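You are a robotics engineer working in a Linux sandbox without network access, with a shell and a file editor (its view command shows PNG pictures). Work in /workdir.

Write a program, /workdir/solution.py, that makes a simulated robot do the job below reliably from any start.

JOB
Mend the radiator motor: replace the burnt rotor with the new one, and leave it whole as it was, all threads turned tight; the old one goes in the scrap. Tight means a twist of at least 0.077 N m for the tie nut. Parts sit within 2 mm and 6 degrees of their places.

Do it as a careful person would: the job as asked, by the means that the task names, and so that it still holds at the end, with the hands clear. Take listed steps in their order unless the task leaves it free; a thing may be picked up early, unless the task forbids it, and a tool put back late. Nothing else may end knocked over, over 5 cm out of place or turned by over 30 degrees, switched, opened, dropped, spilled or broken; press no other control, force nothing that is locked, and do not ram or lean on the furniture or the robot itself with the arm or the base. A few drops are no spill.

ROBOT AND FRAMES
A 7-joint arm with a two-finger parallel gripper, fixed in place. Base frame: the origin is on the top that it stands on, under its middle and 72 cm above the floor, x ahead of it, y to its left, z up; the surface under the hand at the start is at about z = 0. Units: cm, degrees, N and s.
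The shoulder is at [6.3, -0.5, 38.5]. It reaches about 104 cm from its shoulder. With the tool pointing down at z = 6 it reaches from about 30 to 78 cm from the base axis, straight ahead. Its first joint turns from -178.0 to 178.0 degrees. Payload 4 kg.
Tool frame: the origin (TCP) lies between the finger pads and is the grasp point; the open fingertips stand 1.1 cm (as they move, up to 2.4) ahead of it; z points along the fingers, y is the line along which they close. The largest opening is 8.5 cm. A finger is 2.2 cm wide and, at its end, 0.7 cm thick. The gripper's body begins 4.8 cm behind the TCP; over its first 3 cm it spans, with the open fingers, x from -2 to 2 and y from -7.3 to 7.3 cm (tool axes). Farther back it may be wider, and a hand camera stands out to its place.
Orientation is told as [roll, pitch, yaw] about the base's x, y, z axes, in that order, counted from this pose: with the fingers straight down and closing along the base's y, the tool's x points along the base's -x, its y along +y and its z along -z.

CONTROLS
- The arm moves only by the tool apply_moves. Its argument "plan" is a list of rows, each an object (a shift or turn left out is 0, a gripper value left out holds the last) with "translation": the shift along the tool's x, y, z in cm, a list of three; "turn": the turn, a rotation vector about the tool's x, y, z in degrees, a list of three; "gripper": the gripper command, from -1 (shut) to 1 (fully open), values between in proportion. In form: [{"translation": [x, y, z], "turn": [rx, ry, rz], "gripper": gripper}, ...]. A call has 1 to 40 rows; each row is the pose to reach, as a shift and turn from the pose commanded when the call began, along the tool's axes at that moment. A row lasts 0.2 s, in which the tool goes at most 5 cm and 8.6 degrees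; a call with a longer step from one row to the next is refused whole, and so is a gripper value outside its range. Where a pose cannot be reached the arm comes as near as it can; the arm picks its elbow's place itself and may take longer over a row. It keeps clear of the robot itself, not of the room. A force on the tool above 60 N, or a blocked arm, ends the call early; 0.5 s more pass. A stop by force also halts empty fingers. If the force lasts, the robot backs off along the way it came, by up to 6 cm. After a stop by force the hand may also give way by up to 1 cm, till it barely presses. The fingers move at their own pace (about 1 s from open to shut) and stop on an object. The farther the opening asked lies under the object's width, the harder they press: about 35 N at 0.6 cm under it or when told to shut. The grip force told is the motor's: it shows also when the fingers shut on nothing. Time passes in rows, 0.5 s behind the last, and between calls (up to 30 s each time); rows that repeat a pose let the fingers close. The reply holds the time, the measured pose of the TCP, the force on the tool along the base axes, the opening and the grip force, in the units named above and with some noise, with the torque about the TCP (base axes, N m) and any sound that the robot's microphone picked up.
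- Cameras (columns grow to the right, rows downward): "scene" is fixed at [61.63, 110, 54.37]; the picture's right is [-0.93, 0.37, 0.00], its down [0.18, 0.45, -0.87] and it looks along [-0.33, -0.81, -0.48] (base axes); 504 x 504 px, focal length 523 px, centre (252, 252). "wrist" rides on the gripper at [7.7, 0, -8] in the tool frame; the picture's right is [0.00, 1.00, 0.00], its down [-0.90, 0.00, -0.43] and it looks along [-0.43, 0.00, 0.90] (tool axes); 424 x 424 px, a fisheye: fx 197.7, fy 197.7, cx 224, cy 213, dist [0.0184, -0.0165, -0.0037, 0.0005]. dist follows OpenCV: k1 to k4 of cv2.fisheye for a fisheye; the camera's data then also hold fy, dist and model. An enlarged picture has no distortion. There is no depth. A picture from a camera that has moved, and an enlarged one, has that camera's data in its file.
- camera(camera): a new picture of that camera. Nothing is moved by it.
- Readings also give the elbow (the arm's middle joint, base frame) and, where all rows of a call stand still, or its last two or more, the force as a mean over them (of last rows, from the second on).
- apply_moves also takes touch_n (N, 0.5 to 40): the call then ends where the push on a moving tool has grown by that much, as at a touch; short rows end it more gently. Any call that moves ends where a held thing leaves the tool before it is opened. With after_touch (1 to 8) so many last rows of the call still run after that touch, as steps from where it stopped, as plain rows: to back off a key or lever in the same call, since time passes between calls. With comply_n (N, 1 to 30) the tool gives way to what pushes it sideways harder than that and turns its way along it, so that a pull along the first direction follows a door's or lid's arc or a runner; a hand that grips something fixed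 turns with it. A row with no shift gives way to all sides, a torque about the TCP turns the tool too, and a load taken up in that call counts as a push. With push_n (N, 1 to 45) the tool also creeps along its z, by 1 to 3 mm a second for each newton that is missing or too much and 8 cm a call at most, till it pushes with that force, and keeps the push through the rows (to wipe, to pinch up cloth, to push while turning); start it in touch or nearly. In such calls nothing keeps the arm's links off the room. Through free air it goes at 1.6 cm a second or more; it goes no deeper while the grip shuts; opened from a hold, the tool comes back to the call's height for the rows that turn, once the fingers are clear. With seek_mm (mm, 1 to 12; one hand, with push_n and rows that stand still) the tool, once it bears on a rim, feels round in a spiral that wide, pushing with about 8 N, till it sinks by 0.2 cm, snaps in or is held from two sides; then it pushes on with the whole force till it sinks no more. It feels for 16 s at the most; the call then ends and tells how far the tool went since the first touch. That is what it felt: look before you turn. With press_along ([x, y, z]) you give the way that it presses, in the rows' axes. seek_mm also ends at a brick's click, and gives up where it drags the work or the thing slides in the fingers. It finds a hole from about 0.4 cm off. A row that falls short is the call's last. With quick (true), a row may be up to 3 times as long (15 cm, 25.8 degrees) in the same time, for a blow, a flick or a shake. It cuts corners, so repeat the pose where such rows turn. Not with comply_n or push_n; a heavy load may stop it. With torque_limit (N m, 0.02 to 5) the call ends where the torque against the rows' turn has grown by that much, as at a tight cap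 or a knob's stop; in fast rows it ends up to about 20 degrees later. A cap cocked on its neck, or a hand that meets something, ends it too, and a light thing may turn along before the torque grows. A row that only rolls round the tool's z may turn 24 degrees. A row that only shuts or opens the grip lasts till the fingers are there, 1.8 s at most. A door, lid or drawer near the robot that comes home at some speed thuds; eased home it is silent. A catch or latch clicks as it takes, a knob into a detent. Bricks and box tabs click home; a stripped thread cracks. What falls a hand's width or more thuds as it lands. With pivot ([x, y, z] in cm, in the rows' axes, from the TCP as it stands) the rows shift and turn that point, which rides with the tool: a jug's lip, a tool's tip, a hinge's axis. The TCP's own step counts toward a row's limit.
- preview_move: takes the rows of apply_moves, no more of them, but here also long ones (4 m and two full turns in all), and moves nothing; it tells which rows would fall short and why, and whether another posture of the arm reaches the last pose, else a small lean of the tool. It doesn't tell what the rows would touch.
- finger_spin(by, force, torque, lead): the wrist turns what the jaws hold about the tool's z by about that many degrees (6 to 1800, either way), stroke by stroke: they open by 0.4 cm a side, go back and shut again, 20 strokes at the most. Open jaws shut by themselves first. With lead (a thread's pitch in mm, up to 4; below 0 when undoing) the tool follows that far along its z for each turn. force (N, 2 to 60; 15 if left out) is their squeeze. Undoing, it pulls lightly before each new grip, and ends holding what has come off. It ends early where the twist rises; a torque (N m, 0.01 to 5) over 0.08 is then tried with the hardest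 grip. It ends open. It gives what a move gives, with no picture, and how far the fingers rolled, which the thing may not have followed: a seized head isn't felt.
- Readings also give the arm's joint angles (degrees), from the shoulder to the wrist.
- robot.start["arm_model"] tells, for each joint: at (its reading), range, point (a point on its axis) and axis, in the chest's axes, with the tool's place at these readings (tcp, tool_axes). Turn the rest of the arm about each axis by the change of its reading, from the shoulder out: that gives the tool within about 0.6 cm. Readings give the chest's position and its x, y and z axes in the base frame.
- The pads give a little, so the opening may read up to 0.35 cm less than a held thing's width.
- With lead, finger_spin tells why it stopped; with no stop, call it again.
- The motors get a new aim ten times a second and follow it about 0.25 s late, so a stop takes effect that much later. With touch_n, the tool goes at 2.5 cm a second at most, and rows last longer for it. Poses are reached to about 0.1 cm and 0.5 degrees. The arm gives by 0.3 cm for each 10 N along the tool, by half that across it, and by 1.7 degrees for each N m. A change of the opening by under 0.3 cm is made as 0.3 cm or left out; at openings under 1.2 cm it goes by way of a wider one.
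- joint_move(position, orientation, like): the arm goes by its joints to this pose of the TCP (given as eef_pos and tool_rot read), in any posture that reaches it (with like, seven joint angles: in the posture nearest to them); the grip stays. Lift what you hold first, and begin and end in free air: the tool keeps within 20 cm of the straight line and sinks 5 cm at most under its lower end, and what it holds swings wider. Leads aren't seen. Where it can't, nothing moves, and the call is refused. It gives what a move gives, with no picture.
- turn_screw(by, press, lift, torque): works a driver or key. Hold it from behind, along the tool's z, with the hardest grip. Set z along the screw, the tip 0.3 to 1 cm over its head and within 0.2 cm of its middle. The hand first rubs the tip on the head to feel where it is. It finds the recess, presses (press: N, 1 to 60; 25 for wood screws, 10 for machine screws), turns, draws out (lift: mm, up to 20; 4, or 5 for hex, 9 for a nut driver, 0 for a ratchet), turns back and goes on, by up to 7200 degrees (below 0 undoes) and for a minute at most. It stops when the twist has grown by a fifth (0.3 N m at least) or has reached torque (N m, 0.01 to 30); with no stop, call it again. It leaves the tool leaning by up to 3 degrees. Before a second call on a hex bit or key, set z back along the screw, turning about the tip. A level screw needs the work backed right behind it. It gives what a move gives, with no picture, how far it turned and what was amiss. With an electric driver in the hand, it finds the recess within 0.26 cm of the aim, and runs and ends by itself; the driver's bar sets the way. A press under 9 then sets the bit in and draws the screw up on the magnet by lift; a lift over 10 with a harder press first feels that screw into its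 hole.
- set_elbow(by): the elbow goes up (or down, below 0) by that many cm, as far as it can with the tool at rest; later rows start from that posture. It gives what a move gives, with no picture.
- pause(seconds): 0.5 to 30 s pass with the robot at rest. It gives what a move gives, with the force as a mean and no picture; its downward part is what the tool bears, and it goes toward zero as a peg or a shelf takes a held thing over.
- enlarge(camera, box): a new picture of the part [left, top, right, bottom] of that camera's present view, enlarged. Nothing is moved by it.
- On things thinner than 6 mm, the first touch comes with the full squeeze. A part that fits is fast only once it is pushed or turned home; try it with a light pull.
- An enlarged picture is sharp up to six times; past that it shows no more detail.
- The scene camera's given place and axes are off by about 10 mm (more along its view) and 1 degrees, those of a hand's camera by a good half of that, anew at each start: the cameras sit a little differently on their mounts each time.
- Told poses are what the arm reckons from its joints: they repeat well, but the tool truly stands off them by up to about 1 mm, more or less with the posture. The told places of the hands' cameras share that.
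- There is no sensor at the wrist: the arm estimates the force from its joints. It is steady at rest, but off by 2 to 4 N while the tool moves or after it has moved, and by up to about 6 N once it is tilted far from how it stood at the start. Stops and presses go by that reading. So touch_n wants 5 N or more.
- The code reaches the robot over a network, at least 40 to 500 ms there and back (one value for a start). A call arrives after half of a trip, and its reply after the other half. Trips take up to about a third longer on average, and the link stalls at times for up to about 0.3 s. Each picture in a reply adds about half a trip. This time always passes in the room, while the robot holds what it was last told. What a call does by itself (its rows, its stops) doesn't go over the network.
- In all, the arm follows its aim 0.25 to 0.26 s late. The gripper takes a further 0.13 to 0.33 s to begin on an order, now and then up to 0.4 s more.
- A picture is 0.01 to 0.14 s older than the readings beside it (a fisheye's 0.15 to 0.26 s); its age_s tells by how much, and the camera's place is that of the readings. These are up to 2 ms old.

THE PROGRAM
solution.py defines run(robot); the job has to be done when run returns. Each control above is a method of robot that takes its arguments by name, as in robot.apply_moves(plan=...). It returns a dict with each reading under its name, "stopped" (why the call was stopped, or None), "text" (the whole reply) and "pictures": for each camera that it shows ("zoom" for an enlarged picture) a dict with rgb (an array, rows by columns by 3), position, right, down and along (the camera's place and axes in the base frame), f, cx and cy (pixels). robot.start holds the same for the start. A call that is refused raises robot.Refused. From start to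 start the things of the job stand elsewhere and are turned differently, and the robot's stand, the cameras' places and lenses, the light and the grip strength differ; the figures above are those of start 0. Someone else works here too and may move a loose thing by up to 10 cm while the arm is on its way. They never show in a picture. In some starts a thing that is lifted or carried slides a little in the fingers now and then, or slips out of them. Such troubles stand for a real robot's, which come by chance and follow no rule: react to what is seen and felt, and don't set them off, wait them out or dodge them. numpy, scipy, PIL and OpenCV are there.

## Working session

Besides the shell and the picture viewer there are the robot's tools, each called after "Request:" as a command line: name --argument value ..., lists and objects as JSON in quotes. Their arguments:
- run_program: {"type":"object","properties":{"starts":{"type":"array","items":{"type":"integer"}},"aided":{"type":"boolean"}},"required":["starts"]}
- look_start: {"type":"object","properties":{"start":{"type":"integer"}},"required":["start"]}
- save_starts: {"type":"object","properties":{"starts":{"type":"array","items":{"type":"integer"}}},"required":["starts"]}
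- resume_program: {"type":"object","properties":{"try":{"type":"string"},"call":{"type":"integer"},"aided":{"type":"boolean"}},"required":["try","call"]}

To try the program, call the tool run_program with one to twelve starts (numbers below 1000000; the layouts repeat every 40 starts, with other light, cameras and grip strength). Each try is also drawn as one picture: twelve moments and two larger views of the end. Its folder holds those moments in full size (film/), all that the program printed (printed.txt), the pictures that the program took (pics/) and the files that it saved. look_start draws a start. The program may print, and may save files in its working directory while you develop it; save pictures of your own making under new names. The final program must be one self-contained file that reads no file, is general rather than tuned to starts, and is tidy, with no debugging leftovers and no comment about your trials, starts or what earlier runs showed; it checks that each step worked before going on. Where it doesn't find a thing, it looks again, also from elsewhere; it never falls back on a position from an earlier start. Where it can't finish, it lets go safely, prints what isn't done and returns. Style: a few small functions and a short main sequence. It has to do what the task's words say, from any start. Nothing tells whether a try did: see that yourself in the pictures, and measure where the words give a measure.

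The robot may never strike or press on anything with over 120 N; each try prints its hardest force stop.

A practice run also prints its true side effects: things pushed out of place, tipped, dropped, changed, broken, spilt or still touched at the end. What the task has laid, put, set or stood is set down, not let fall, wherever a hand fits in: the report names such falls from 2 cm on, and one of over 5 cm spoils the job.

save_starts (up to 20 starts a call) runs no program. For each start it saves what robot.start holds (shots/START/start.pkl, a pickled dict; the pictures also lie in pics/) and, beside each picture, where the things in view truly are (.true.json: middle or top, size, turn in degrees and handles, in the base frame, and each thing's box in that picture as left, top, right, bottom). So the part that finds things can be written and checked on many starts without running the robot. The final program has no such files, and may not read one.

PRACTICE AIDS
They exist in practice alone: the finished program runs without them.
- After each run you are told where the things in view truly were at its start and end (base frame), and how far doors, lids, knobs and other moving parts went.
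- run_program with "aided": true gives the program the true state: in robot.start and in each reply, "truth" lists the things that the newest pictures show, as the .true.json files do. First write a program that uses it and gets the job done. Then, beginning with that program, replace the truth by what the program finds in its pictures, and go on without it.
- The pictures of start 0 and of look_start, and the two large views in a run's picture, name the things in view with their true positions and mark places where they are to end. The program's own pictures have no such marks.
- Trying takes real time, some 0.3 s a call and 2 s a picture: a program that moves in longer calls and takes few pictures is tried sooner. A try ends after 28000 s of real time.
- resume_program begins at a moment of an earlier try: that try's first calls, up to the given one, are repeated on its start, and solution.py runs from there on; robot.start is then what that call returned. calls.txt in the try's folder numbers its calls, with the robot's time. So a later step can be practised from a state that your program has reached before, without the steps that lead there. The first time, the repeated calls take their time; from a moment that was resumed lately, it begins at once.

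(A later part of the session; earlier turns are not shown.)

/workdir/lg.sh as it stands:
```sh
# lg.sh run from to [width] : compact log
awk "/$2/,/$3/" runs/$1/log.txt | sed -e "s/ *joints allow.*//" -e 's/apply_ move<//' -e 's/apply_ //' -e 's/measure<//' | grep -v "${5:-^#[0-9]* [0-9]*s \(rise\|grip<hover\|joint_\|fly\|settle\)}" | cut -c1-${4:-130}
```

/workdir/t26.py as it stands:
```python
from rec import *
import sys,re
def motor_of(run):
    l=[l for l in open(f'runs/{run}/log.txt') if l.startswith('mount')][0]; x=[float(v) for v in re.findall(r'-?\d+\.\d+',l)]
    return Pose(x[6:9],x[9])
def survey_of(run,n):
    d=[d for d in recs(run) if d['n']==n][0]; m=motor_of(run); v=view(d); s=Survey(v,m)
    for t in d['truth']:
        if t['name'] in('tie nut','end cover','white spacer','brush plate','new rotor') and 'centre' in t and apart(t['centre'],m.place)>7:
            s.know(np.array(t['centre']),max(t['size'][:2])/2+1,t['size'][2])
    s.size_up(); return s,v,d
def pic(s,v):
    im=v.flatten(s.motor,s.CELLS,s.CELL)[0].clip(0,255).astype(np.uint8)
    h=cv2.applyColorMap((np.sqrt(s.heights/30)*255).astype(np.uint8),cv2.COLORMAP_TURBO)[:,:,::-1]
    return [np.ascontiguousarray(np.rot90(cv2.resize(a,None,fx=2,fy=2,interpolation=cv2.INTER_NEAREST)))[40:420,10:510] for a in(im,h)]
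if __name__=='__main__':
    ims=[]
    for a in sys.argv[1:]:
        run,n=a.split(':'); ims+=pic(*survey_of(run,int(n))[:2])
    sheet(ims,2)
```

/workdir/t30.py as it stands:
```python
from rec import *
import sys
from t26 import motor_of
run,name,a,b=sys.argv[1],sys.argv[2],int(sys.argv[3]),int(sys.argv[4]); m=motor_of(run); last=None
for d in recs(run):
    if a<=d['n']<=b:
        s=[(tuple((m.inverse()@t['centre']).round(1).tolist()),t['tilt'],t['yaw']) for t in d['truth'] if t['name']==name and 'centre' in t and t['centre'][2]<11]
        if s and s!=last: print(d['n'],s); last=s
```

```bash
cd /workdir && for r in 026_start4 026_start27 026_start39 026_start9; do echo "== $r"; grep -v "RECOG.*fit [0-]*\.[0-4]\|rise<\|grip<\|fly<take\|PREV" runs/$r/log.txt | grep -B4 "PRINT.*\(met some\|did not close\|has left\)" | sed -e 's/apply_ move<//' -e 's/apply_ //' | cut -c1-140; done | grep -v "^--" | head -70; python t30.py 026_start4 "new rotor" 0 1000
```

```text
== 026_start4
   RECOG end cover fit 0.89 m[-0.02 -0.03 9.60] y0.1 t0.8 end cover err[0.06 -0.13 0.00] dyaw0.0 ttilt0
#581 975s approach<straddle m[-0.01 0.04 17.11] y90.1 t0.1 F[1 -1 -1] w4.6 q[-2 74] 
#582 977s approach<straddle m[-0.01 0.04 14.91] y90.0 t0.1 F[1 1 -0] w4.6 q[-2 74] 
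#584 980s pick<park m[-0.03 0.01 18.08] y90.0 t0.1 F[1 0 -0] w0.0 q[-3 74] stopped in row 7: the held thing left the tool; the commanded pos
PRINT park: the end cover has left the fingers
#704 1147s approach<fly m[-9.74 8.42 7.02] y45.2 t0.2 F[-0 -0 0] w3.4 q[-2 40] 
   RECOG spacer fit 0.89 m[-11.46 6.40 -0.07] y135.1 t0.0 white spacer err[0.01 -0.14 -0.07] dyaw19.0 ttilt0
#707 1150s approach<straddle m[-11.45 6.40 4.28] y45.2 t0.2 F[0 -0 0] w3.4 q[-1 38] 
#708 1152s approach<straddle m[-11.43 6.40 3.09] y45.2 t0.2 F[-1 -1 8] w3.45 q[-2 39] 
PRINT pick_squarely: the hand met something on its way
#716 1169s approach<fly m[-12.08 8.85 6.94] y105.0 t0.3 F[-0 -1 1] w3.4 q[2 104] 
   RECOG spacer fit 0.89 m[-11.41 6.36 -0.02] y135.1 t0.0 white spacer err[0.06 -0.18 -0.02] dyaw19.0 ttilt0
#719 1173s approach<straddle m[-11.39 6.40 4.29] y105.0 t0.2 F[1 1 -1] w3.4 q[1 102] 
#720 1174s approach<straddle m[-11.39 6.39 3.08] y105.0 t0.4 F[-1 -4 7] w3.48 q[1 102] 
PRINT pick_squarely: the hand met something on its way
#807 1291s approach<fly m[-8.71 14.37 7.00] y85.1 t0.1 F[-0 -1 1] w3.35 q[0 88] 
   RECOG spacer fit 0.91 m[-8.92 11.65 0.02] y135.1 t0.0 white spacer err[0.08 -0.19 0.02] dyaw-61.0 ttilt0
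#810 1295s approach<straddle m[-8.91 11.66 4.30] y85.1 t0.1 F[0 -1 1] w3.35 q[1 87] 
#811 1296s approach<straddle m[-9.19 11.68 3.20] y85.1 t0.7 F[0 0 8] w3.45 q[1 87] 
PRINT pick_squarely: the hand met something on its way
#907 1430s approach<fly m[-7.57 14.42 8.68] y57.9 t27.9 F[1 0 0] w3.4 q[-0 37] 
   RECOG spacer fit 0.58 m[-8.01 14.37 1.36] y56.9 t90.0 white spacer err[-0.29 -0.60 0.46] dyaw-89.2 ttilt90
#910 1434s approach<straddle m[-8.50 13.62 4.72] y56.9 t28.0 F[1 0 1] w3.4 q[-0 35] 
#911 1435s approach<straddle m[-8.00 14.26 3.27] y56.9 t28.0 F[1 0 1] w3.4 q[-0 35] 
PRINT pick_squarely: the fingers did not close on the spacer
#951 1516s approach<fly m[-11.47 14.96 6.97] y67.1 t0.2 F[0 -0 -0] w3.4 q[-0 71] 
   RECOG spacer fit 0.92 m[-12.48 12.64 0.02] y-82.7 t0.0 white spacer err[0.06 -0.19 0.02] dyaw50.2 ttilt180
#954 1520s approach<straddle m[-12.45 12.59 4.27] y67.1 t0.2 F[1 0 -1] w3.4 q[-0 68] 
#955 1521s approach<straddle m[-12.53 12.67 3.25] y67.2 t0.5 F[-1 -3 8] w3.48 q[-0 69] 
PRINT pick_squarely: the hand met something on its way
== 026_start27
#478 901s approach<fly m[-10.49 -1.94 7.04] y49.7 t0.0 F[0 -0 3] w2.77 q[1 -83] 
   RECOG first tie nut fit 0.93 m[-12.15 -3.86 0.04] y-100.4 t0.0 tie nut err[-0.08 0.12 0.04] dyaw-0.5 ttilt0
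#481 905s approach<straddle m[-12.12 -3.87 4.36] y49.7 t0.1 F[1 1 3] w2.77 q[0 -80] 
#482 906s approach<straddle m[-12.08 -3.81 4.17] y49.6 t0.5 F[-0 0 2] w2.77 q[1 -80] stopped in row 3: TOUCH
PRINT pick_squarely: the hand met something on its way
== 026_start39
#637 1361s joint_ fly<hover<locate m[1.50 -13.61 19.91] y5.1 t0.3 F[-2 -1 0] w3.41 q[0 -17] 
#638 1367s approach<fly m[1.54 -13.56 6.99] y5.2 t0.3 F[-1 -2 -0] w3.41 q[0 -17] 
   RECOG spacer fit 0.80 m[-1.03 -13.76 -0.08] y135.0 t0.0 white spacer err[0.03 0.10 -0.08] dyaw7.0 ttilt0
#641 1371s approach<straddle m[-0.78 -13.70 5.10] y5.2 t0.5 F[1 -1 2] w3.41 q[-0 -16] stopped in row 9: TOUCH
PRINT pick_squarely: the hand met something on its way
== 026_start9
   RECOG first tie nut fit 0.51 m[22.87 20.24 0.55] y-43.1 t90.0 tie nut err[16.35 23.33 -0.75] dyaw25.9 ttilt0
   RECOG first tie nut fit 0.54 m[22.98 20.34 0.53] y-43.0 t90.0 tie nut err[16.46 23.43 -0.77] dyaw26.0 ttilt0
#283 514s joint_ fly<hover<locate m[22.39 19.33 19.94] y-32.8 t27.9 F[-0 -1 0] w2.85 q[-2 110] 
#284 516s approach<fly m[22.47 19.43 17.42] y-32.4 t27.4 F[0 -1 2] w2.85 q[-2 109] stopped in row 9: TOUCH
PRINT pick_squarely: the hand met something on its way
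3 [((-0.9, 11.0, 5.5), 0, -54.0)]
773 [((-1.3, 10.8, 5.5), 4, -54.0)]
777 [((-285.2, 357.9, -68.1), 70, -25.0)]
778 [((-278.4, 355.4, -68.1), 91, -130.0)]
779 [((-276.3, 353.9, -68.1), 113, -127.0)]
780 [((-273.7, 352.8, -68.0), 121, -108.0)]
781 [((-271.2, 352.7, -68.1), 103, -41.0)]
782 [((-268.7, 352.6, -68.0), 83, 14.0)]
783 [((-266.4, 352.3, -68.0), 66, 23.0)]
784 [((-263.9, 351.6, -68.0), 64, 23.0)]
785 [((-261.9, 350.5, -68.0), 78, 28.0)]
786 [((-260.1, 349.4, -68.1), 93, 67.0)]
787 [((-257.9, 348.0, -68.1), 114, 177.0)]
788 [((-255.8, 347.0, -68.0), 120, -174.0)]
789 [((-253.5, 346.8, -68.1), 105, -171.0)]
790 [((-251.1, 346.5, -68.0), 86, -178.0)]
791 [((-249.2, 346.1, -68.1), 73, 162.0)]
792 [((-247.2, 345.7, -68.0), 64, 109.0)]
793 [((-244.7, 344.5, -68.0), 71, 58.0)]
794 [((-242.9, 343.5, -68.0), 85, 46.0)]
795 [((-238.8, 340.8, -68.0), 119, 55.0)]
796 [((-233.9, 339.8, -68.0), 92, 179.0)]
797 [((-227.9, 338.0, -68.0), 67, -164.0)]
798 [((-223.5, 335.2, -68.1), 98, -5.0)]
799 [((-219.3, 332.8, -68.1), 114, 7.0)]
800 [((-214.5, 331.6, -68.0), 81, -10.0)]
801 [((-210.1, 329.9, -68.1), 68, -126.0)]
802 [((-206.9, 328.0, -68.1), 87, -141.0)]
803 [((-203.8, 325.4, -68.1), 118, -123.0)]
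804 [((-200.5, 324.7, -68.1), 103, -45.0)]
808 [((-170.5, 300.8, -68.4), 127, 127.0)]
```

```bash
cd /workdir; ls; wc -l src/*.py; ls runs | tail -20
```

```text
build.sh
dat.py
dev.py
devdrop.py
devexp.py
e1.py
e10.py
e2.py
e3.py
e4.py
e5.py
e6.py
e7.py
e8.py
e9.py
ed.py
held.pkl
lay.py
lg.sh
lib0.py
log.txt
lost.pkl
m0.npy
mont.py
mounts13.pkl
p1.py
p2.py
p3.py
pics
pr.sh
rec.py
recog.npy
recog.pkl
rect.py
runs
shots
solution.py
src
src_016
src_024
src_old
start0
t1.py
t10.py
t11.py
t12.py
t13.py
t14.py
t15.py
t16.py
t17.py
t18.py
t19.py
t2.py
t20.py
t21.py
t22.py
t23.py
t24.py
t25.py
t26.py
t27.py
t28.py
t29.py
t3.py
t30.py
t4.py
t5.py
t6.py
t7.py
t8.py
t9.py
v
vis.py
x1.py
x2.py
x3.py
  137 src/a_head.py
   85 src/b_parts.py
  160 src/c_view.py
  204 src/d_hand.py
  117 src/e_bench.py
  224 src/f_find.py
  242 src/g_job.py
 1169 total
024_start11
024_start12
024_start14
024_start15
024_start17
024_start18
024_start19
024_start2
024_start21
024_start27
024_start9
025_start1
025_start18
025_start27
025_start9
026_start1
026_start27
026_start39
026_start4
026_start9
```

```bash
cd /workdir; cat src/a_head.py src/b_parts.py src/c_view.py
```

```text
"""Replaces the burnt rotor of the radiator motor.

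Everything is found by fitting outlines to the edges in the hand camera's pictures. A part's frame
stands at the middle of its foot, z up. The motor's frame stands on the bench, x along its studs.
The hand's frame is the tool's turned over, so that its z points up too. Units: cm and degrees.
"""
from contextlib import suppress
from copy import deepcopy
from dataclasses import dataclass
from functools import cached_property
from itertools import chain, product
from operator import itemgetter

import cv2
import numpy as np
from scipy import ndimage
from scipy.optimize import least_squares
from scipy.spatial.transform import Rotation

UP = np.array([0.0, 0.0, 1.0])


class Trouble(Exception):
    """A step did not go as it should."""


# ---------------------------------------------------------------- geometry

def wrap(angle, period=360.0):
    return (angle + period / 2) % period - period / 2


def heading(yaw):
    return np.array([np.cos(np.radians(yaw)), np.sin(np.radians(yaw)), 0.0])


def bearing(vector):
    return float(np.degrees(np.arctan2(vector[1], vector[0])))


def turned(vector):
    """The rotation matrix of a rotation vector."""
    return Rotation.from_rotvec(vector, degrees=True).as_matrix()


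def turn_of(matrix):
    return Rotation.from_matrix(matrix).as_rotvec(degrees=True)


def apart(a, b):
    """The level distance between points."""
    return np.linalg.norm((np.asarray(a) - b)[..., :2], axis=-1)


class Pose:
    """A place and three axes: the columns of a matrix, or just a yaw."""

    def __init__(self, place, axes=0.0):
        self.place = np.array(place, float)
        self.axes = turned(UP * axes) if np.isscalar(axes) else np.array(axes, float)

    def __matmul__(self, other):
        if isinstance(other, Pose):
            return Pose(self @ other.place, self.axes @ other.axes)
        return np.asarray(other, float) @ self.axes.T + self.place

    def inverse(self):
        return Pose(-self.place @ self.axes, self.axes.T)

    def shifted(self, by):
        return Pose(self.place + by, self.axes)

    def at_height(self, z):
        return self.shifted(UP * (z - self.z))

    def nudged(self, step):
        """Shifted by step[:3] and turned by step[3:], in its own axes."""
        return self @ Pose(step[:3], turned(step[3:]))

    @property
    def z(self):
        return float(self.place[2])

    @property
    def yaw(self):
        return bearing(self.axes[:, 0])

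    @property
    def tilt(self):
        return float(np.degrees(np.arccos(np.clip(self.axes[2, 2], -1, 1))))


def spin(yaw):
    return Pose([0, 0, 0], yaw)


def lean(angle):
    """A turn about y; above 0 it tips the z axis toward x."""
    return Pose([0, 0, 0], turned([0, angle, 0]))


# An outline holds the edges of a thing, a row for each point on them: the point, the way that the
# edge runs there, and the side from which it shows. A side much longer than 1 marks a line on a round
# wall, which shows only where the view grazes it.

def circle(radius, z, x=0.0, count=40, outward=0.0, upward=1.0):
    a = np.linspace(0, 2 * np.pi, count, endpoint=False)
    c, s, zero = np.cos(a), np.sin(a), np.zeros(count)
    return np.column_stack([x + radius * c, radius * s, zero + z, -s, c, zero, outward * c, outward * s, zero + upward])


def polygon(corners, z, per_side):
    corners, rows = np.array(corners, float), []
    for a, b in zip(corners, np.roll(corners, -1, axis=0)):
        along = (b - a) / np.linalg.norm(b - a)
        rows += [[*(a + (b - a) * t), z, *along, 0, *UP] for t in np.linspace(0.12, 0.88, per_side)]
    return np.array(rows)


def lozenge(radius, ear, reach, z):
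    """The rim of a disc with two round ears at x = +-reach, joined by straight flanks."""
    bend = np.arccos((radius - ear) / reach)
    normal = np.r_[np.linspace(0.15, 0.9, 4) * bend, np.full(12, bend),
                   bend + np.linspace(0.1, 0.9, 6) * (np.pi / 2 - bend)]
    c, s = np.cos(normal), np.sin(normal)
    flank = np.r_[np.zeros(4), np.linspace(0.05, 0.95, 12) * reach * np.sin(bend), np.zeros(6)]
    on_ear = np.arange(len(normal)) < 16
    r = np.where(on_ear, ear, radius)
    x, y = on_ear * reach + r * c - flank * s, r * s + flank * c
    quarter = np.column_stack([x, y, 0 * c + z, -s, c, 0 * c, np.tile(UP, (len(c), 1))])
    return np.vstack([quarter * np.tile([i, j, 1], 3) for i in (1, -1) for j in (1, -1)])


def size_of(outline):
    return float(np.linalg.norm(outline[:, :2], axis=1).max())


# ---------------------------------------------------------------- the things of the job

STUD_X, STUD_TOP = 5.7, 13.3
STUDS = (STUD_X, -STUD_X)
BASE_PLATE = (9.0, 6.5, 0.8)    # half its length, half its width, its height
TRAY_FLOOR, TRAY_RIM = 0.4, 4.0


def ears(z):
    """The rim and the two holes that the cover and the brush plate share."""
    return np.vstack([lozenge(4.6, 0.92, STUD_X, z)] + [circle(0.38, z, x, 12) for x in STUDS])


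HEXAGON = polygon([heading(30 + 60 * k)[:2] * 0.693 for k in range(6)], 1.0, 8)
RIBS = [[*heading(30 + 60 * k)[:2] * 0.693, z, *UP, *heading(60 * (k + side))]
        for k in range(6) for side in (0, 1) for z in (0.3, 0.5, 0.7, 0.9)]
NUT_TOP = np.vstack([HEXAGON, circle(0.33, 1.0)])
NUT = np.vstack([NUT_TOP, np.column_stack([HEXAGON[:, :6], np.cross(HEXAGON[:, 3:6], UP)])[::2], RIBS,
                 circle(0.33, 0.0, upward=-1), circle(0.71, 0.0, upward=-1), circle(0.73, 0.02, outward=1, upward=0)])
COVER = ears(2.7)
WALL = [[*heading(yaw)[:2] * 0.9, z, *UP, *heading(yaw) * 7]
        for yaw in range(0, 360, 10) for z in np.linspace(0.15, 0.85, 7)]
SPACER = np.vstack([circle(0.895, 0.98), circle(0.62, 1.0), circle(0.895, 0.02, outward=1, upward=-0.05),
                    circle(0.895, 0.98, outward=1, upward=0), circle(0.55, 0.07, outward=-1, upward=-0.5), WALL])
BRUSHES = [polygon([(spin(yaw) @ [x, y, 0])[:2] for x, y in ((1.5, -0.55), (2.72, -0.55), (2.72, 0.55), (1.5, 0.55))],
                   1.6, 3) for yaw in (45, 135, 225, 315)]
PLATE = np.vstack([ears(0.3)] + BRUSHES)
SHAFT = np.vstack([circle(0.36, 11.0), circle(0.5, 10.86)])
ROTOR = np.vstack([SHAFT[::2], circle(1.35, 9.2), circle(3.8, 6.3)])
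TRAY = polygon([(8.5, 7), (-8.5, 7), (-8.5, -7), (8.5, -7)], TRAY_RIM, 20)

# Tints are log(red / green) and log(blue / green), counted from the bench's own.
BLUE, RED, BRASS, GREY, BROWN, COPPER = (-0.15, 0.36), (1.1, 0.07), (0.31, -0.33), (0.22, 0.07), (0.68, -0.26), (0.82, -0.6)


@dataclass(eq=False)
class Part:
    name: str
    outline: np.ndarray
    tint: tuple
    period: float           # the turn after which it looks the same; 0 if it is round
    height: float
    seat: tuple             # where its foot comes to rest, in the motor's frame
    entry: float            # the height of its foot at which it first meets the motor
    grip: float             # the height of the TCP over its foot
    width: float            # between the fingers
    tilts: tuple = (0,)     # the ways in which it is sought on the bench
    pose: Pose = None       # where it was last seen
    held: Pose = None       # where it is in the hand's frame, while the hand has it

    @property
    def radius(self):
        return size_of(self.outline)

    @property
    def middle(self):
        return UP * self.height / 2

    @property
    def small(self):
        return self.radius < 1.0

    def rest(self, tilt):
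        """The height of its middle over what it rests on."""
        return (self.width if on_side(tilt) else self.height) / 2


def on_side(tilt):
    return 45 < abs(tilt) < 135


def motor_parts():
    nuts = [Part(f"{which} tie nut", NUT, BRASS, 60, 1.0, (x, 0, 12.95), STUD_TOP, 2.68, 1.2, (0, 90, -90, 180))
            for which, x in zip(("first", "second"), STUDS)]
    cover = Part("end cover", COVER, GREY, 180, 4.2, (0, 0, 9.6), STUD_TOP, 5.3, 3.0)
    spacer = Part("spacer", SPACER, GREY, 0, 1.0, (0, 0, 10.8), 12.6, 2.68, 1.8, (0, 90, -90))
    plate = Part("brush plate", PLATE, BROWN, 180, 1.6, (0, 0, 9.3), STUD_TOP, 2.65, 5.4)
    rotors = [Part(f"{which} rotor", ROTOR, tint, 0, 11.0, (0, 0, 1.6), 5.2, 10.2, 2.7)
              for which, tint in (("burnt", GREY), ("new", COPPER))]
    return [*nuts, cover, spacer, plate, *rotors]


TIGHT_NUT = 12.3    # the height of a nut's foot when it is turned right down


# ---------------------------------------------------------------- pictures

class View:
    """A picture with its camera. `mount` corrects the told place, in the camera's own axes."""

    def __init__(self, picture, mount=np.zeros(6)):
        self.picture = picture
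        self.rgb = picture["rgb"].astype(np.float32)
        told = Pose(picture["position"], np.column_stack([picture[k] for k in ("right", "down", "along")]))
        self.camera = told.nudged(mount)
        self.focal = np.array([picture["f"], picture.get("fy", picture["f"])])
        self.centre = np.array([picture["cx"], picture["cy"]])
        self.usable = np.ones(self.rgb.shape[:2], np.uint8)

    def pixels(self, points):
        local = self.camera.inverse() @ points
        side, depth = local[..., :2], local[..., 2:]
        if self.picture.get("model") != "fisheye":
            return side / np.maximum(depth, 0.1) * self.focal + self.centre
        radius = np.linalg.norm(side, axis=-1, keepdims=True) + 1e-9
        angle = np.arctan2(radius, depth)
        bent = angle * (1 + sum(k * angle ** (2 * i + 2) for i, k in enumerate(self.picture["dist"])))
        return np.where(angle < 1.12, side / radius * bent, 1e3) * self.focal + self.centre

    def pixel_size(self, point):
        return float(np.linalg.norm(point - self.camera.place) / self.focal[0])

    def hide(self, corners):
        """Leaves out what lies behind the body with these corners."""
        cv2.fillConvexPoly(self.usable, cv2.convexHull(np.clip(self.pixels(corners), -9999, 9999).astype(np.int32)), 0)

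    def sample(self, image, pixels, how=cv2.INTER_LINEAR):
        pixels = np.clip(pixels - 0.5, -9, 9999).astype(np.float32)
        return cv2.remap(image, pixels[..., 0], pixels[..., 1], how)

    def shows(self, pixels):
        return self.sample(self.usable, pixels, cv2.INTER_NEAREST) > 0

    def facing(self, outline, pose):
        """The rows of an outline that are turned toward the camera."""
        sight = (pose.inverse() @ self.camera.place) - outline[:, :3]
        slant = (sight * outline[:, 6:]).sum(1) / np.linalg.norm(np.cross(sight, outline[:, 3:6]), axis=1)
        return outline[(slant > 0) & (slant < 1.2)]

    def shadow(self, outline, pose, plane):
        """An outline as cast from the camera on a level plane: its points, and normals that cancel an edge's angle."""
        outline, eye = self.facing(outline, pose), self.camera.place - plane.place
        rays = pose @ np.array([outline[:, :3], outline[:, :3] + 0.02 * outline[:, 3:6]]) - self.camera.place
        points, ahead = (eye - rays * eye[2] / rays[..., 2:])[..., :2]
        return points, -np.exp(-2j * np.angle((ahead - points) @ [1, 1j])).astype(np.complex64)

    def flatten(self, plane, cells, cell):
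        """The xy plane of a pose as seen square on, and where it shows; the first index runs along x."""
        pixels = self.pixels(plane @ grid(cells, cell))
        blur = np.clip(0.4 * cell / self.pixel_size(plane.place), 0.3, 6)
        return self.sample(cv2.GaussianBlur(self.rgb, (0, 0), float(blur)), pixels), self.shows(pixels)

    @cached_property
    def bench_colour(self):
        everywhere = chroma(cv2.blur(self.rgb, (5, 5))).reshape(-1, 2)
        greenish = everywhere[(everywhere[:, 0] < -0.02) & (everywhere[:, 1] < -0.02)]
        return np.median(greenish, axis=0) if len(greenish) else np.nan

    def tints_at(self, points):
        return chroma(self.sample(cv2.blur(self.rgb, (3, 3)), self.pixels(points)[None]))[0] - self.bench_colour

    def tints(self, plane, cells, cell):
        """The tints on the xy plane of a pose; not a number where it doesn't show."""
        image, shown = self.flatten(plane, cells, cell)
        return np.where(shown[..., None], chroma(cv2.GaussianBlur(image, (0, 0), 0.7)) - self.bench_colour, np.nan)


def grid(cells, cell):
    steps = np.arange(-cells, cells + 1) * cell
    return np.stack(np.meshgrid(steps, steps, [0.0], indexing="ij"), -1)[:, :, 0]


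def chroma(image):
    logs = np.log(image + 6)
    return logs[..., [0, 2]] - logs[..., [1]]


def tinted(tints, tint, margin):
    return np.linalg.norm(tints - tint, axis=-1) < margin


def peaks(scores, width, least):
    """The indices of the local maxima above `least`, the highest first."""
    found = np.argwhere((scores == ndimage.maximum_filter(scores, width)) & (scores > least))
    return sorted(map(tuple, found), key=lambda index: -scores[index])


def edge_field(image, shown):
    """Edges as complex numbers: a strength from 0 to 1, and twice the angle of the normal."""
    smooth = cv2.GaussianBlur(np.sqrt(image + 4), (0, 0), 0.8)
    along_x, along_y = np.gradient(smooth, axis=(0, 1))
    field = ((along_x + 1j * along_y) ** 2).sum(-1)
    field = field / (np.abs(field) + 0.06) * ndimage.binary_erosion(shown, iterations=2)
    return ndimage.gaussian_filter(field, 0.6).astype(np.complex64)


def match(view, outline, near, doubt, turn):
    """Slides the outline level, up to `doubt` and `turn` from the pose `near`: (best pose, score up to 1)."""
    middle = Pose(near @ view.facing(outline, near)[:, :3].mean(0))
    cell = 2 * view.pixel_size(middle.place)
    turns = np.linspace(-turn, turn, 1 + 2 * int(np.ceil(np.radians(turn) * size_of(outline) / cell / 1.5)))
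    poses = [middle @ spin(yaw) @ middle.inverse() @ near for yaw in turns]
    shadows = [view.shadow(outline, pose, middle) for pose in poses]
    span, rim = int(doubt / cell), int(max(np.abs(points).max() for points, _ in shadows) / cell) + 2
    field, best = edge_field(*view.flatten(middle, span + rim, cell)), (near, -1.0)
    for pose, (points, normals) in zip(poses, shadows):
        score = sum((field[i:i + 2 * span + 1, j:j + 2 * span + 1] * normal).real
                    for (i, j), normal in zip(np.rint(points / cell).astype(int) + rim, normals)) / len(points)
        i, j = np.unravel_index(score.argmax(), score.shape)
        if score[i, j] > best[1]:
            best = (pose.shifted([(i - span) * cell, (j - span) * cell, 0]), float(score[i, j]))
    return best


def edge_points(view, outline, pose, reach):
    """Seeks the real edge across each outline point: (model points, edge pixels, normals, weights)."""
    pixels = view.pixels(pose @ outline[:, :3])
    tangents = view.pixels(pose @ (outline[:, :3] + 0.02 * outline[:, 3:6])) - pixels
    tangents /= np.linalg.norm(tangents, axis=1, keepdims=True) + 1e-9
    normals = tangents[:, ::-1] * [1, -1]
    steps = np.arange(-reach - 2, reach + 2.01, 0.5)
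    lines = pixels[:, None] + steps[None, :, None] * normals[:, None]
    profile = np.mean([view.sample(view.rgb, lines + k * tangents[:, None]) for k in range(-2, 3)], axis=0)
    slope = np.linalg.norm(ndimage.gaussian_filter1d(profile, 1.5, axis=1, order=1), axis=2) * 2
    crest = (slope[:, 1:-1] >= slope[:, :-2]) & (slope[:, 1:-1] > slope[:, 2:])
    merit = crest * np.minimum(slope[:, 1:-1], 25) * np.exp(-0.5 * (steps[1:-1] / (0.6 * reach)) ** 2)
    rows, k = np.arange(len(pixels)), merit.argmax(1) + 1
    left, top, right = slope[rows, k - 1], slope[rows, k], slope[rows, k + 1]
    offset = steps[k] + 0.25 * (left - right) / np.minimum(left - 2 * top + right, -1e-6)
    good = (merit.max(1) > 1.0) & (top > 2.5) & view.shows(lines).all(1)
    return outline[good, :3], (pixels + offset[:, None] * normals)[good], normals[good], np.minimum(top / 8, 1)[good]


def refine(view, outline, pose, slack):
    """Fits the outline to the edges: (pose, share of the outline that lies on an edge).

    `slack` tells how far the pose may stray in height, in tilt and in yaw; 0 holds it fixed.
    """
    outline, step = view.facing(outline, pose), np.zeros(6)
    middle = Pose(pose @ outline[:, :3].mean(0))

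    def moved(free):
        return middle.nudged(free * [1, 1, slack[0], slack[1], slack[1], slack[2]]) @ middle.inverse() @ pose

    def misfit(free, points, pixels, normals, weights):
        gaps = ((view.pixels(moved(free) @ points) - pixels) * normals).sum(1)
        return np.r_[gaps * weights, free]

    for reach in (6, 4, 2.5, 2.5):
        found = edge_points(view, outline, moved(step), reach)
        fit = least_squares(misfit, step, bounds=(-3, 3), args=found, loss="cauchy", f_scale=reach / 4)
        step = fit.x
    return moved(step), float((np.abs(fit.fun[:-6]) < 1.0).sum() / len(outline))
```

```bash
cd /workdir; cat src/d_hand.py src/e_bench.py
```

```text
# ---------------------------------------------------------------- the hand

TURNED_OVER = np.diag([-1.0, 1.0, -1.0])
SHOULDER = np.array([6.0, 0.0, 38.5])
UPPER_ARM, FOREARM, WRIST = 42.08, 31.43, 30.96
JOINT_RANGES = np.array([(-172, 172), (-120, 120), (-170, 170), (12, 141), (-170, 170), (8, 111), (-170, 170)])
FULLY_OPEN = 8.5
CLEAR = 17.5        # the height at which fingertips and carried things cross the bench in a move by the joints
OVER_STUDS = 14.4   # and in a straight move


def posture(pose):
    """The joint angles that give a pose of the hand, with the elbow on top."""
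    def corner(a, b, across):
        return np.degrees(np.arccos(np.clip((a * a + b * b - across * across) / (2 * a * b), -1, 1)))

    wrist = pose @ (UP * WRIST) - SHOULDER
    span = np.linalg.norm(wrist)
    elbow = 180 - corner(UPPER_ARM, FOREARM, span)
    shoulder = np.degrees(np.arccos(wrist[2] / span)) - corner(UPPER_ARM, span, FOREARM)
    forearm = (spin(bearing(wrist)) @ lean(shoulder + elbow)).axes
    a, b, c = Rotation.from_matrix(forearm.T @ pose.axes @ TURNED_OVER).as_euler("ZYZ", degrees=True)
    if abs(a) > 90:
        a, b, c = wrap(a + 180), -b, c + 180
    return np.array([bearing(wrist), shoulder, 0, elbow, -a, b, wrap(180 - c)])


def strain(pose):
    """For each joint, 0 in the middle of its range and 1 at its end."""
    return np.abs(posture(pose) - JOINT_RANGES.mean(1)) / np.diff(JOINT_RANGES)[:, 0] * 2


def finger_boxes(opening):
    """The spans along x, y and z of the boxes that hold the two fingers."""
    half = opening / 2
    tip = 3.3 - np.sqrt(5.715 ** 2 - (half - 0.62) ** 2)
    boxes = [(1.15, 0.0, 0.75, 0.0, 4.0), (1.2, 0.3, 1.6, 1.8, 6.0), (2.0, 0.0, 3.2, 4.5, 7.0)]
    return [[(-x, x), (side * (half + inner), side * (half + outer)), (tip + low, tip + high)]
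            for x, inner, outer, low, high in boxes for side in (1, -1)]


def hand_points(opening):
    """Points that fill the fingers, their links, the things that are mounted on the hand, and the wrist."""
    links = 6.0 + 0.16 * opening
    boxes = finger_boxes(opening) + [[(-2, 2), (-links, links), (5.5, 9)], [(-10.2, -4), (-1.5, 1.5), (7.3, 12.5)],
                                     [(-8.2, -3.5), (-4.9, 4.9), (13, 17)], [(3.5, 5.7), (-1.8, 1.8), (8.2, 12.6)]]
    points = [(x, y, z) for xs, ys, zs in boxes for z in zs
              for x, y in product(*(np.linspace(a, b, 2 + int(abs(b - a) / 1.7)) for a, b in (xs, ys)))]
    return np.vstack([points] + [circle(4.0 if z < 20 else 4.7, z, count=14)[:, :3] for z in np.arange(9.5, 35, 2)])


def swept_points(opening):
    """Points that the hand fills as it grips, backs out and looks at a part."""
    return np.vstack([hand_points(opening) + way for way in ([0, 0, 0], [0, 0, 2], [2.5, 0, 4.3])])


class Hand:
    """The robot's hand: `pose` is where it is measured, `aim` where it was told to be."""

    def __init__(self, robot):
        self.robot, self.part, self.mount, self.bench_colour = robot, None, np.zeros(6), None
        self.note(robot.start)
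        self.aim = self.first_pose = self.pose

    def note(self, reply):
        """Takes in the readings of a reply, and tells why the call was stopped."""
        self.pose = Pose(reply["eef_pos"], Rotation.from_euler("xyz", reply["tool_rot"], degrees=True).as_matrix())
        self.opening, self.joints = reply["grip_width"], reply["joint angles"]
        if reply["stopped"]:
            self.aim = self.pose
        if self.part and self.opening < self.part.width - 0.45:
            part = self.release()
            part.pose = Pose(part.pose.place, part.pose.yaw).at_height(0)
            raise Trouble(f"the {part.name} has left the fingers")
        return reply["stopped"] or ""

    def release(self):
        part, self.part = self.part, None
        part.pose, part.held = self.pose @ part.held, None
        return part

    def rows(self, poses):
        ways = [self.aim.inverse() @ pose for pose in poses]
        return [{"translation": (TURNED_OVER @ way.place).tolist(), "turn": (TURNED_OVER @ turn_of(way.axes)).tolist()}
                for way in ways]

    def move(self, goal, step=4.0, touch=None):
        """Goes straight to the goal. With `touch`, tells whether it met something on the way."""
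        start, way = self.aim, self.aim.inverse() @ goal
        way = np.r_[way.place, turn_of(way.axes)]
        count = int(np.clip(np.ceil(max(np.linalg.norm(way[:3]) / step, np.linalg.norm(way[3:]) / 8)), 1, 39))
        plan = self.rows([start.nudged(way * min(k / count, 1)) for k in range(1, count + 2)])
        stopped = self.note(self.robot.apply_moves(plan=plan, **({"touch_n": touch} if touch else {})))
        if "as was asked" in stopped:
            line = goal.place - start.place
            self.aim = goal.shifted(line * ((self.pose.place - goal.place) @ line) / (line @ line + 1e-9))
            return True
        if stopped or np.linalg.norm(self.pose.place - goal.place) > 1.0:
            self.aim = self.pose
            raise Trouble(f"the arm did not reach its goal ({stopped or 'it fell short'})")
        self.aim = goal
        return False

    def approach(self, goal):
        """Goes gently to a goal where it should meet nothing."""
        if self.move(goal, step=0.5, touch=12) or self.pose.z > goal.z + 0.35:
            raise Trouble("the hand met something on its way")

    def route(self, goal, height):
        """The legs of a way up to a height, across and down to the goal; it turns the way that the wrist allows."""
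        start, end = (pose.at_height(max(height, pose.z)) for pose in (self.aim, goal))
        roll = posture(end)[6] - self.joints[6]
        turn = roll + wrap(end.yaw - start.yaw - roll)
        shift, tip = end.place - start.place, turn_of(start.axes.T @ turned(-UP * turn) @ end.axes)
        count = int(np.ceil(max(abs(turn) / 50, np.linalg.norm(tip) / 20, np.linalg.norm(shift) / 20)))
        legs = [Pose(start.place + shift * t, turned(UP * turn * t) @ start.axes @ turned(tip * t))
                for t in np.linspace(0, 1, count + 1)]
        return legs[int(start.z == self.aim.z):] + [goal] * (goal.z < end.z)

    def follow(self, legs):
        """Goes leg by leg. The elbow swings out as the hand turns, so it is put back on top."""
        for leg in legs:
            self.move(leg)
            if abs(self.joints[2]) > 15 and abs(self.joints[6]) < 150:
                self.note(self.robot.set_elbow(by=30))

    def carry(self, goals):
        """Takes the held part just over the studs to the first of the goals that the arm reaches, and tells which."""
        for goal in goals:
            legs = self.route(goal, OVER_STUDS + self.part.grip)
            if not legs or "would fall short" not in self.robot.preview_move(plan=self.rows(legs)):
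                self.follow(legs)
                return goal
        raise Trouble(f"there is no place within reach for the {self.part.name}")

    def rise(self):
        """Goes straight up till the fingers and their load are clear of everything."""
        lowest = CLEAR + (self.part.grip if self.part else 2.4)
        if self.aim.z < lowest - 0.3:
            self.move(self.aim.at_height(lowest))
        return lowest

    def fly(self, goal):
        """Goes up, across by the joints, and down to the goal."""
        above = goal.at_height(max(goal.z, self.rise()))
        if strain(above).max() > 1:
            raise Trouble("a place is out of the arm's reach")
        if self.note(self.robot.joint_move(
                position=above.place.tolist(), like=posture(above).tolist(),
                orientation=Rotation.from_matrix(above.axes).as_euler("xyz", degrees=True).tolist())):
            raise Trouble("the arm was stopped on its way")
        self.aim = above
        if goal.z < above.z:
            self.approach(goal)
        else:
            self.move(goal)

    def lower(self, z):
        """Goes straight down till the held part bears; tells by how much the hand is still above the height z."""
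        for touch in (6, 8, 11):
            if self.aim.z > z + 1.2:
                self.move(self.aim.at_height(z + 0.8), step=0.45, touch=touch)
            self.move(self.aim.at_height(z - 0.3), step=0.15, touch=touch)
            if self.pose.z < z + 0.15:
                break
        return self.pose.z - z

    def feel_for_hole(self):
        self.note(self.robot.apply_moves(plan=[{}] * 2, push_n=8, seek_mm=3))
        self.aim = self.pose

    def grip(self, opening):
        command = float(np.clip(2 * opening / FULLY_OPEN - 1, -1, 1))
        self.note(self.robot.apply_moves(plan=[{"gripper": command}] * 2))

    def twist(self, by, **more):
        """Turns a nut along its thread, and tells why that stopped."""
        stopped = self.note(self.robot.finger_spin(by=by, force=25, lead=float(np.sign(by)), **more))
        self.aim = self.pose
        return stopped

    def view(self, picture):
        view = View(picture, self.mount)
        for box in finger_boxes(self.opening):
            view.hide(self.pose @ list(product(*box)))
        return view

    def look(self):
        view = self.view(self.robot.camera(camera="wrist")["pictures"]["wrist"])
        self.bench_colour = view.bench_colour
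        return view

    def zoom(self, point, radius):
        """An enlarged picture of what lies within `radius` of the point."""
        wide = View(self.robot.start["pictures"]["wrist"], self.mount)
        point = self.first_pose @ (self.pose.inverse() @ point)
        size = wide.rgb.shape[0]
        half = int(np.clip(radius / wide.pixel_size(point), size / 12, size / 3))
        u, v = np.clip(wide.pixels(point), half, size - half).astype(int).tolist()
        view = self.view(self.robot.enlarge(camera="wrist", box=[u - half, v - half, u + half, v + half])["pictures"]["zoom"])
        view.bench_colour = self.bench_colour
        return view


# ---------------------------------------------------------------- the bench

SURVEY_HEIGHT = 38.0
TALL, OFF_BENCH = 30.0, 6.0     # the most that an unknown thing is taken to stand, and the height taken beyond the bench
MOTOR_COLUMNS = ((0, 4.6, 12.3), (0, 1.0, 13.8), (5.2, 2.8, 4.5), (4.5, 1.8, 12.3), (STUD_X, 0.4, STUD_TOP))  # x, r, top


class Survey:
    """The bench round the motor as a grid: where it is `bare`, the `heights` that things may have, and their `least`."""
    CELLS, CELL = 130, 0.4

    def __init__(self, view, motor):
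        self.view, self.motor = view, motor
        self.points = motor @ grid(self.CELLS, self.CELL)
        self.tints = view.tints(motor, self.CELLS, self.CELL)
        self.bare = ndimage.binary_opening(tinted(self.tints, (0, 0), 0.11), iterations=2)
        if self.bare.mean() < 0.02:
            raise Trouble("the bench does not show")
        hull = cv2.convexHull(cv2.findNonZero(self.bare.astype(np.uint8)))
        bench = cv2.fillConvexPoly(np.zeros(self.bare.shape, np.uint8), hull, 1) > 0
        self.heights = np.where(bench, np.where(ndimage.binary_opening(bench & ~self.bare), TALL, 0.0), OFF_BENCH)
        self.heights[ndimage.binary_dilation(tinted(self.tints, RED, 0.45), iterations=2)] = TRAY_RIM + 0.5
        self.heights[self.shadow(motor.place, 7.3, STUD_TOP) | self.shadow(motor.place, 11.8, 0)] = BASE_PLATE[2]
        for (x, radius, height), side in product(MOTOR_COLUMNS, (1, -1)):
            self.reserve(motor @ [side * x, 0, 0], radius, height)
        self.motor_heights = np.where(self.heights < TALL, self.heights, 0) * (apart(self.points, motor.place) < 8.5)
        self.least = np.zeros_like(self.heights)

    def shadow(self, place, radius, height):
        """The cells that something of this size hides."""
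        eye = self.view.camera.place
        rays = [self.points + (eye - self.points) * z / eye[2] for z in np.linspace(0, height, 6)]
        return (np.min([apart(ray, place) for ray in rays], axis=0) < radius) & ~self.bare

    def know(self, place, radius, height):
        """Tells that what shows at a place is a thing of this size."""
        shadow = self.shadow(place, radius, height)
        self.heights[shadow] = np.maximum(self.motor_heights[shadow], height + 0.3)
        self.least[shadow & (self.motor_heights == 0)] = 0

    def size_up(self):
        """Takes unknown things to rise from their edges like a steep roof, and big ones to do so for sure."""
        unknown = self.heights == TALL
        inward, labels = ndimage.distance_transform_edt(unknown) * self.CELL, ndimage.label(unknown)[0]
        big = np.bincount(labels.ravel())[labels] * self.CELL ** 2 > 220
        self.heights[unknown] = np.minimum(3.5 + 2.5 * inward[unknown], TALL)
        self.least = np.maximum(np.minimum(self.motor_heights, 9.3) - 1.0, big * (1.8 * inward - 1.5))

    def reserve(self, place, radius, height):
        taken = apart(self.points, place) < radius
        self.bare[taken] = False
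        self.heights[taken] = np.maximum(self.heights[taken], height)

    def read(self, table, points):
        index = np.rint((self.motor.inverse() @ points)[..., :2] / self.CELL).astype(int)
        index = np.clip(index, -self.CELLS, self.CELLS) + self.CELLS
        return table[index[..., 0], index[..., 1]]

    def depths(self, heights, points):
        """How deep the points lie in things of these heights, or in a margin round them."""
        return np.maximum(self.read(ndimage.maximum_filter(heights, 5), points) - points[..., 2], 0)

    def by_ease(self, poses, opening, cost):
        """Those poses of the hand that the arm reaches and that leave it room; the roomiest and cheapest first."""
        points, costs = swept_points(opening), {}
        for pose in poses:
            strains = np.maximum(strain(pose), strain(pose.at_height(max(pose.z, 20) + 6)))
            filled = pose @ points
            if strains.max() < 0.97 and strains[6] < 0.9 and (filled[:, 2] > self.read(self.least, filled)).all():
                crowding = 0.05 * self.depths(self.heights, filled).sum() + 3 * self.depths(self.motor_heights, filled).max()
                costs[pose] = crowding + (strains ** 4).sum() + cost(pose)
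        return sorted(costs, key=costs.get)

    def free_spots(self, part, stance, held, start):
        """Poses of the hand that set a part down with room to take it up again, the nearest to the pose `start` first.

        `stance` is the pose of the hand over a spot at the origin, `held` that of the part in the hand.
        """
        spots = self.points[::3, self.CELLS - 54:self.CELLS + 55:3].reshape(-1, 3)
        spots = spots[(apart(spots, self.motor.place) < 40) & (np.abs(apart(spots, SHOULDER) - 49.5) < 16.5)]
        room = ndimage.distance_transform_edt(self.bare) * self.CELL
        hand = np.vstack([pose @ swept_points(part.width + 2) for pose in (stance, Pose(UP * part.grip))])
        footprint = np.vstack([stance @ held @ part.outline[::3, :3], hand[hand[:, 2] < 1.5]])
        worths = {}
        for facing in (spin(start.yaw + turn) for turn in range(-150, 181, 30)):
            margin = self.read(room, spots[:, None] + facing @ footprint).min(1)
            free, margin = spots[margin > 0.8], margin[margin > 0.8]
            crowding = self.depths(self.heights, free[:, None] + facing @ hand[hand[:, 2] < TALL][::2]).sum(1)
            worth = np.minimum(margin, 2.5) - 0.12 * apart(free, start.place) - 0.1 * crowding
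            for index in np.argsort(-worth)[:40]:
                pose = (facing @ stance).shifted(free[index])
                if strain(pose).max() < 0.88:
                    worths[pose] = worth[index] - 0.008 * abs(posture(pose)[6] - posture(start)[6])
                    break
        return sorted(worths, key=worths.get, reverse=True)


def blue_places(view):
    """Where a picture shows something blue standing on the bench, as the motor's vice is."""
    plane = Pose(SHOULDER * [1, 1, 0] + UP)
    tints = view.tints(plane, 80, 1.0)
    blue = ndimage.gaussian_filter(tinted(tints, BLUE, 0.2).astype(float), 4)
    green = ndimage.uniform_filter(tinted(tints, (0, 0), 0.12).astype(float), 40)
    points = plane @ grid(80, 1.0)
    scores = blue * green * (np.abs(apart(points, SHOULDER) - 50) < 22)
    return [points[index] for index in peaks(scores, 15, 0.02)]


def blobs(view, centre, reach, part):
    """Patches of the part's tint and size on the level of a point, within `reach` of it: (clearness, place)."""
    cell = 0.3 if part.radius > 2 else 0.12
    cells, width = int(reach / cell), 0.55 * part.radius / cell
    marked = tinted(view.tints(Pose(centre), cells, cell), part.tint, 0.2).astype(float)
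    scores = ndimage.gaussian_filter(marked, width) - ndimage.gaussian_filter(marked, 2 * width)
    return [(scores[index], centre + grid(cells, cell)[index]) for index in peaks(scores, int(4 * width), 0.07)]
```

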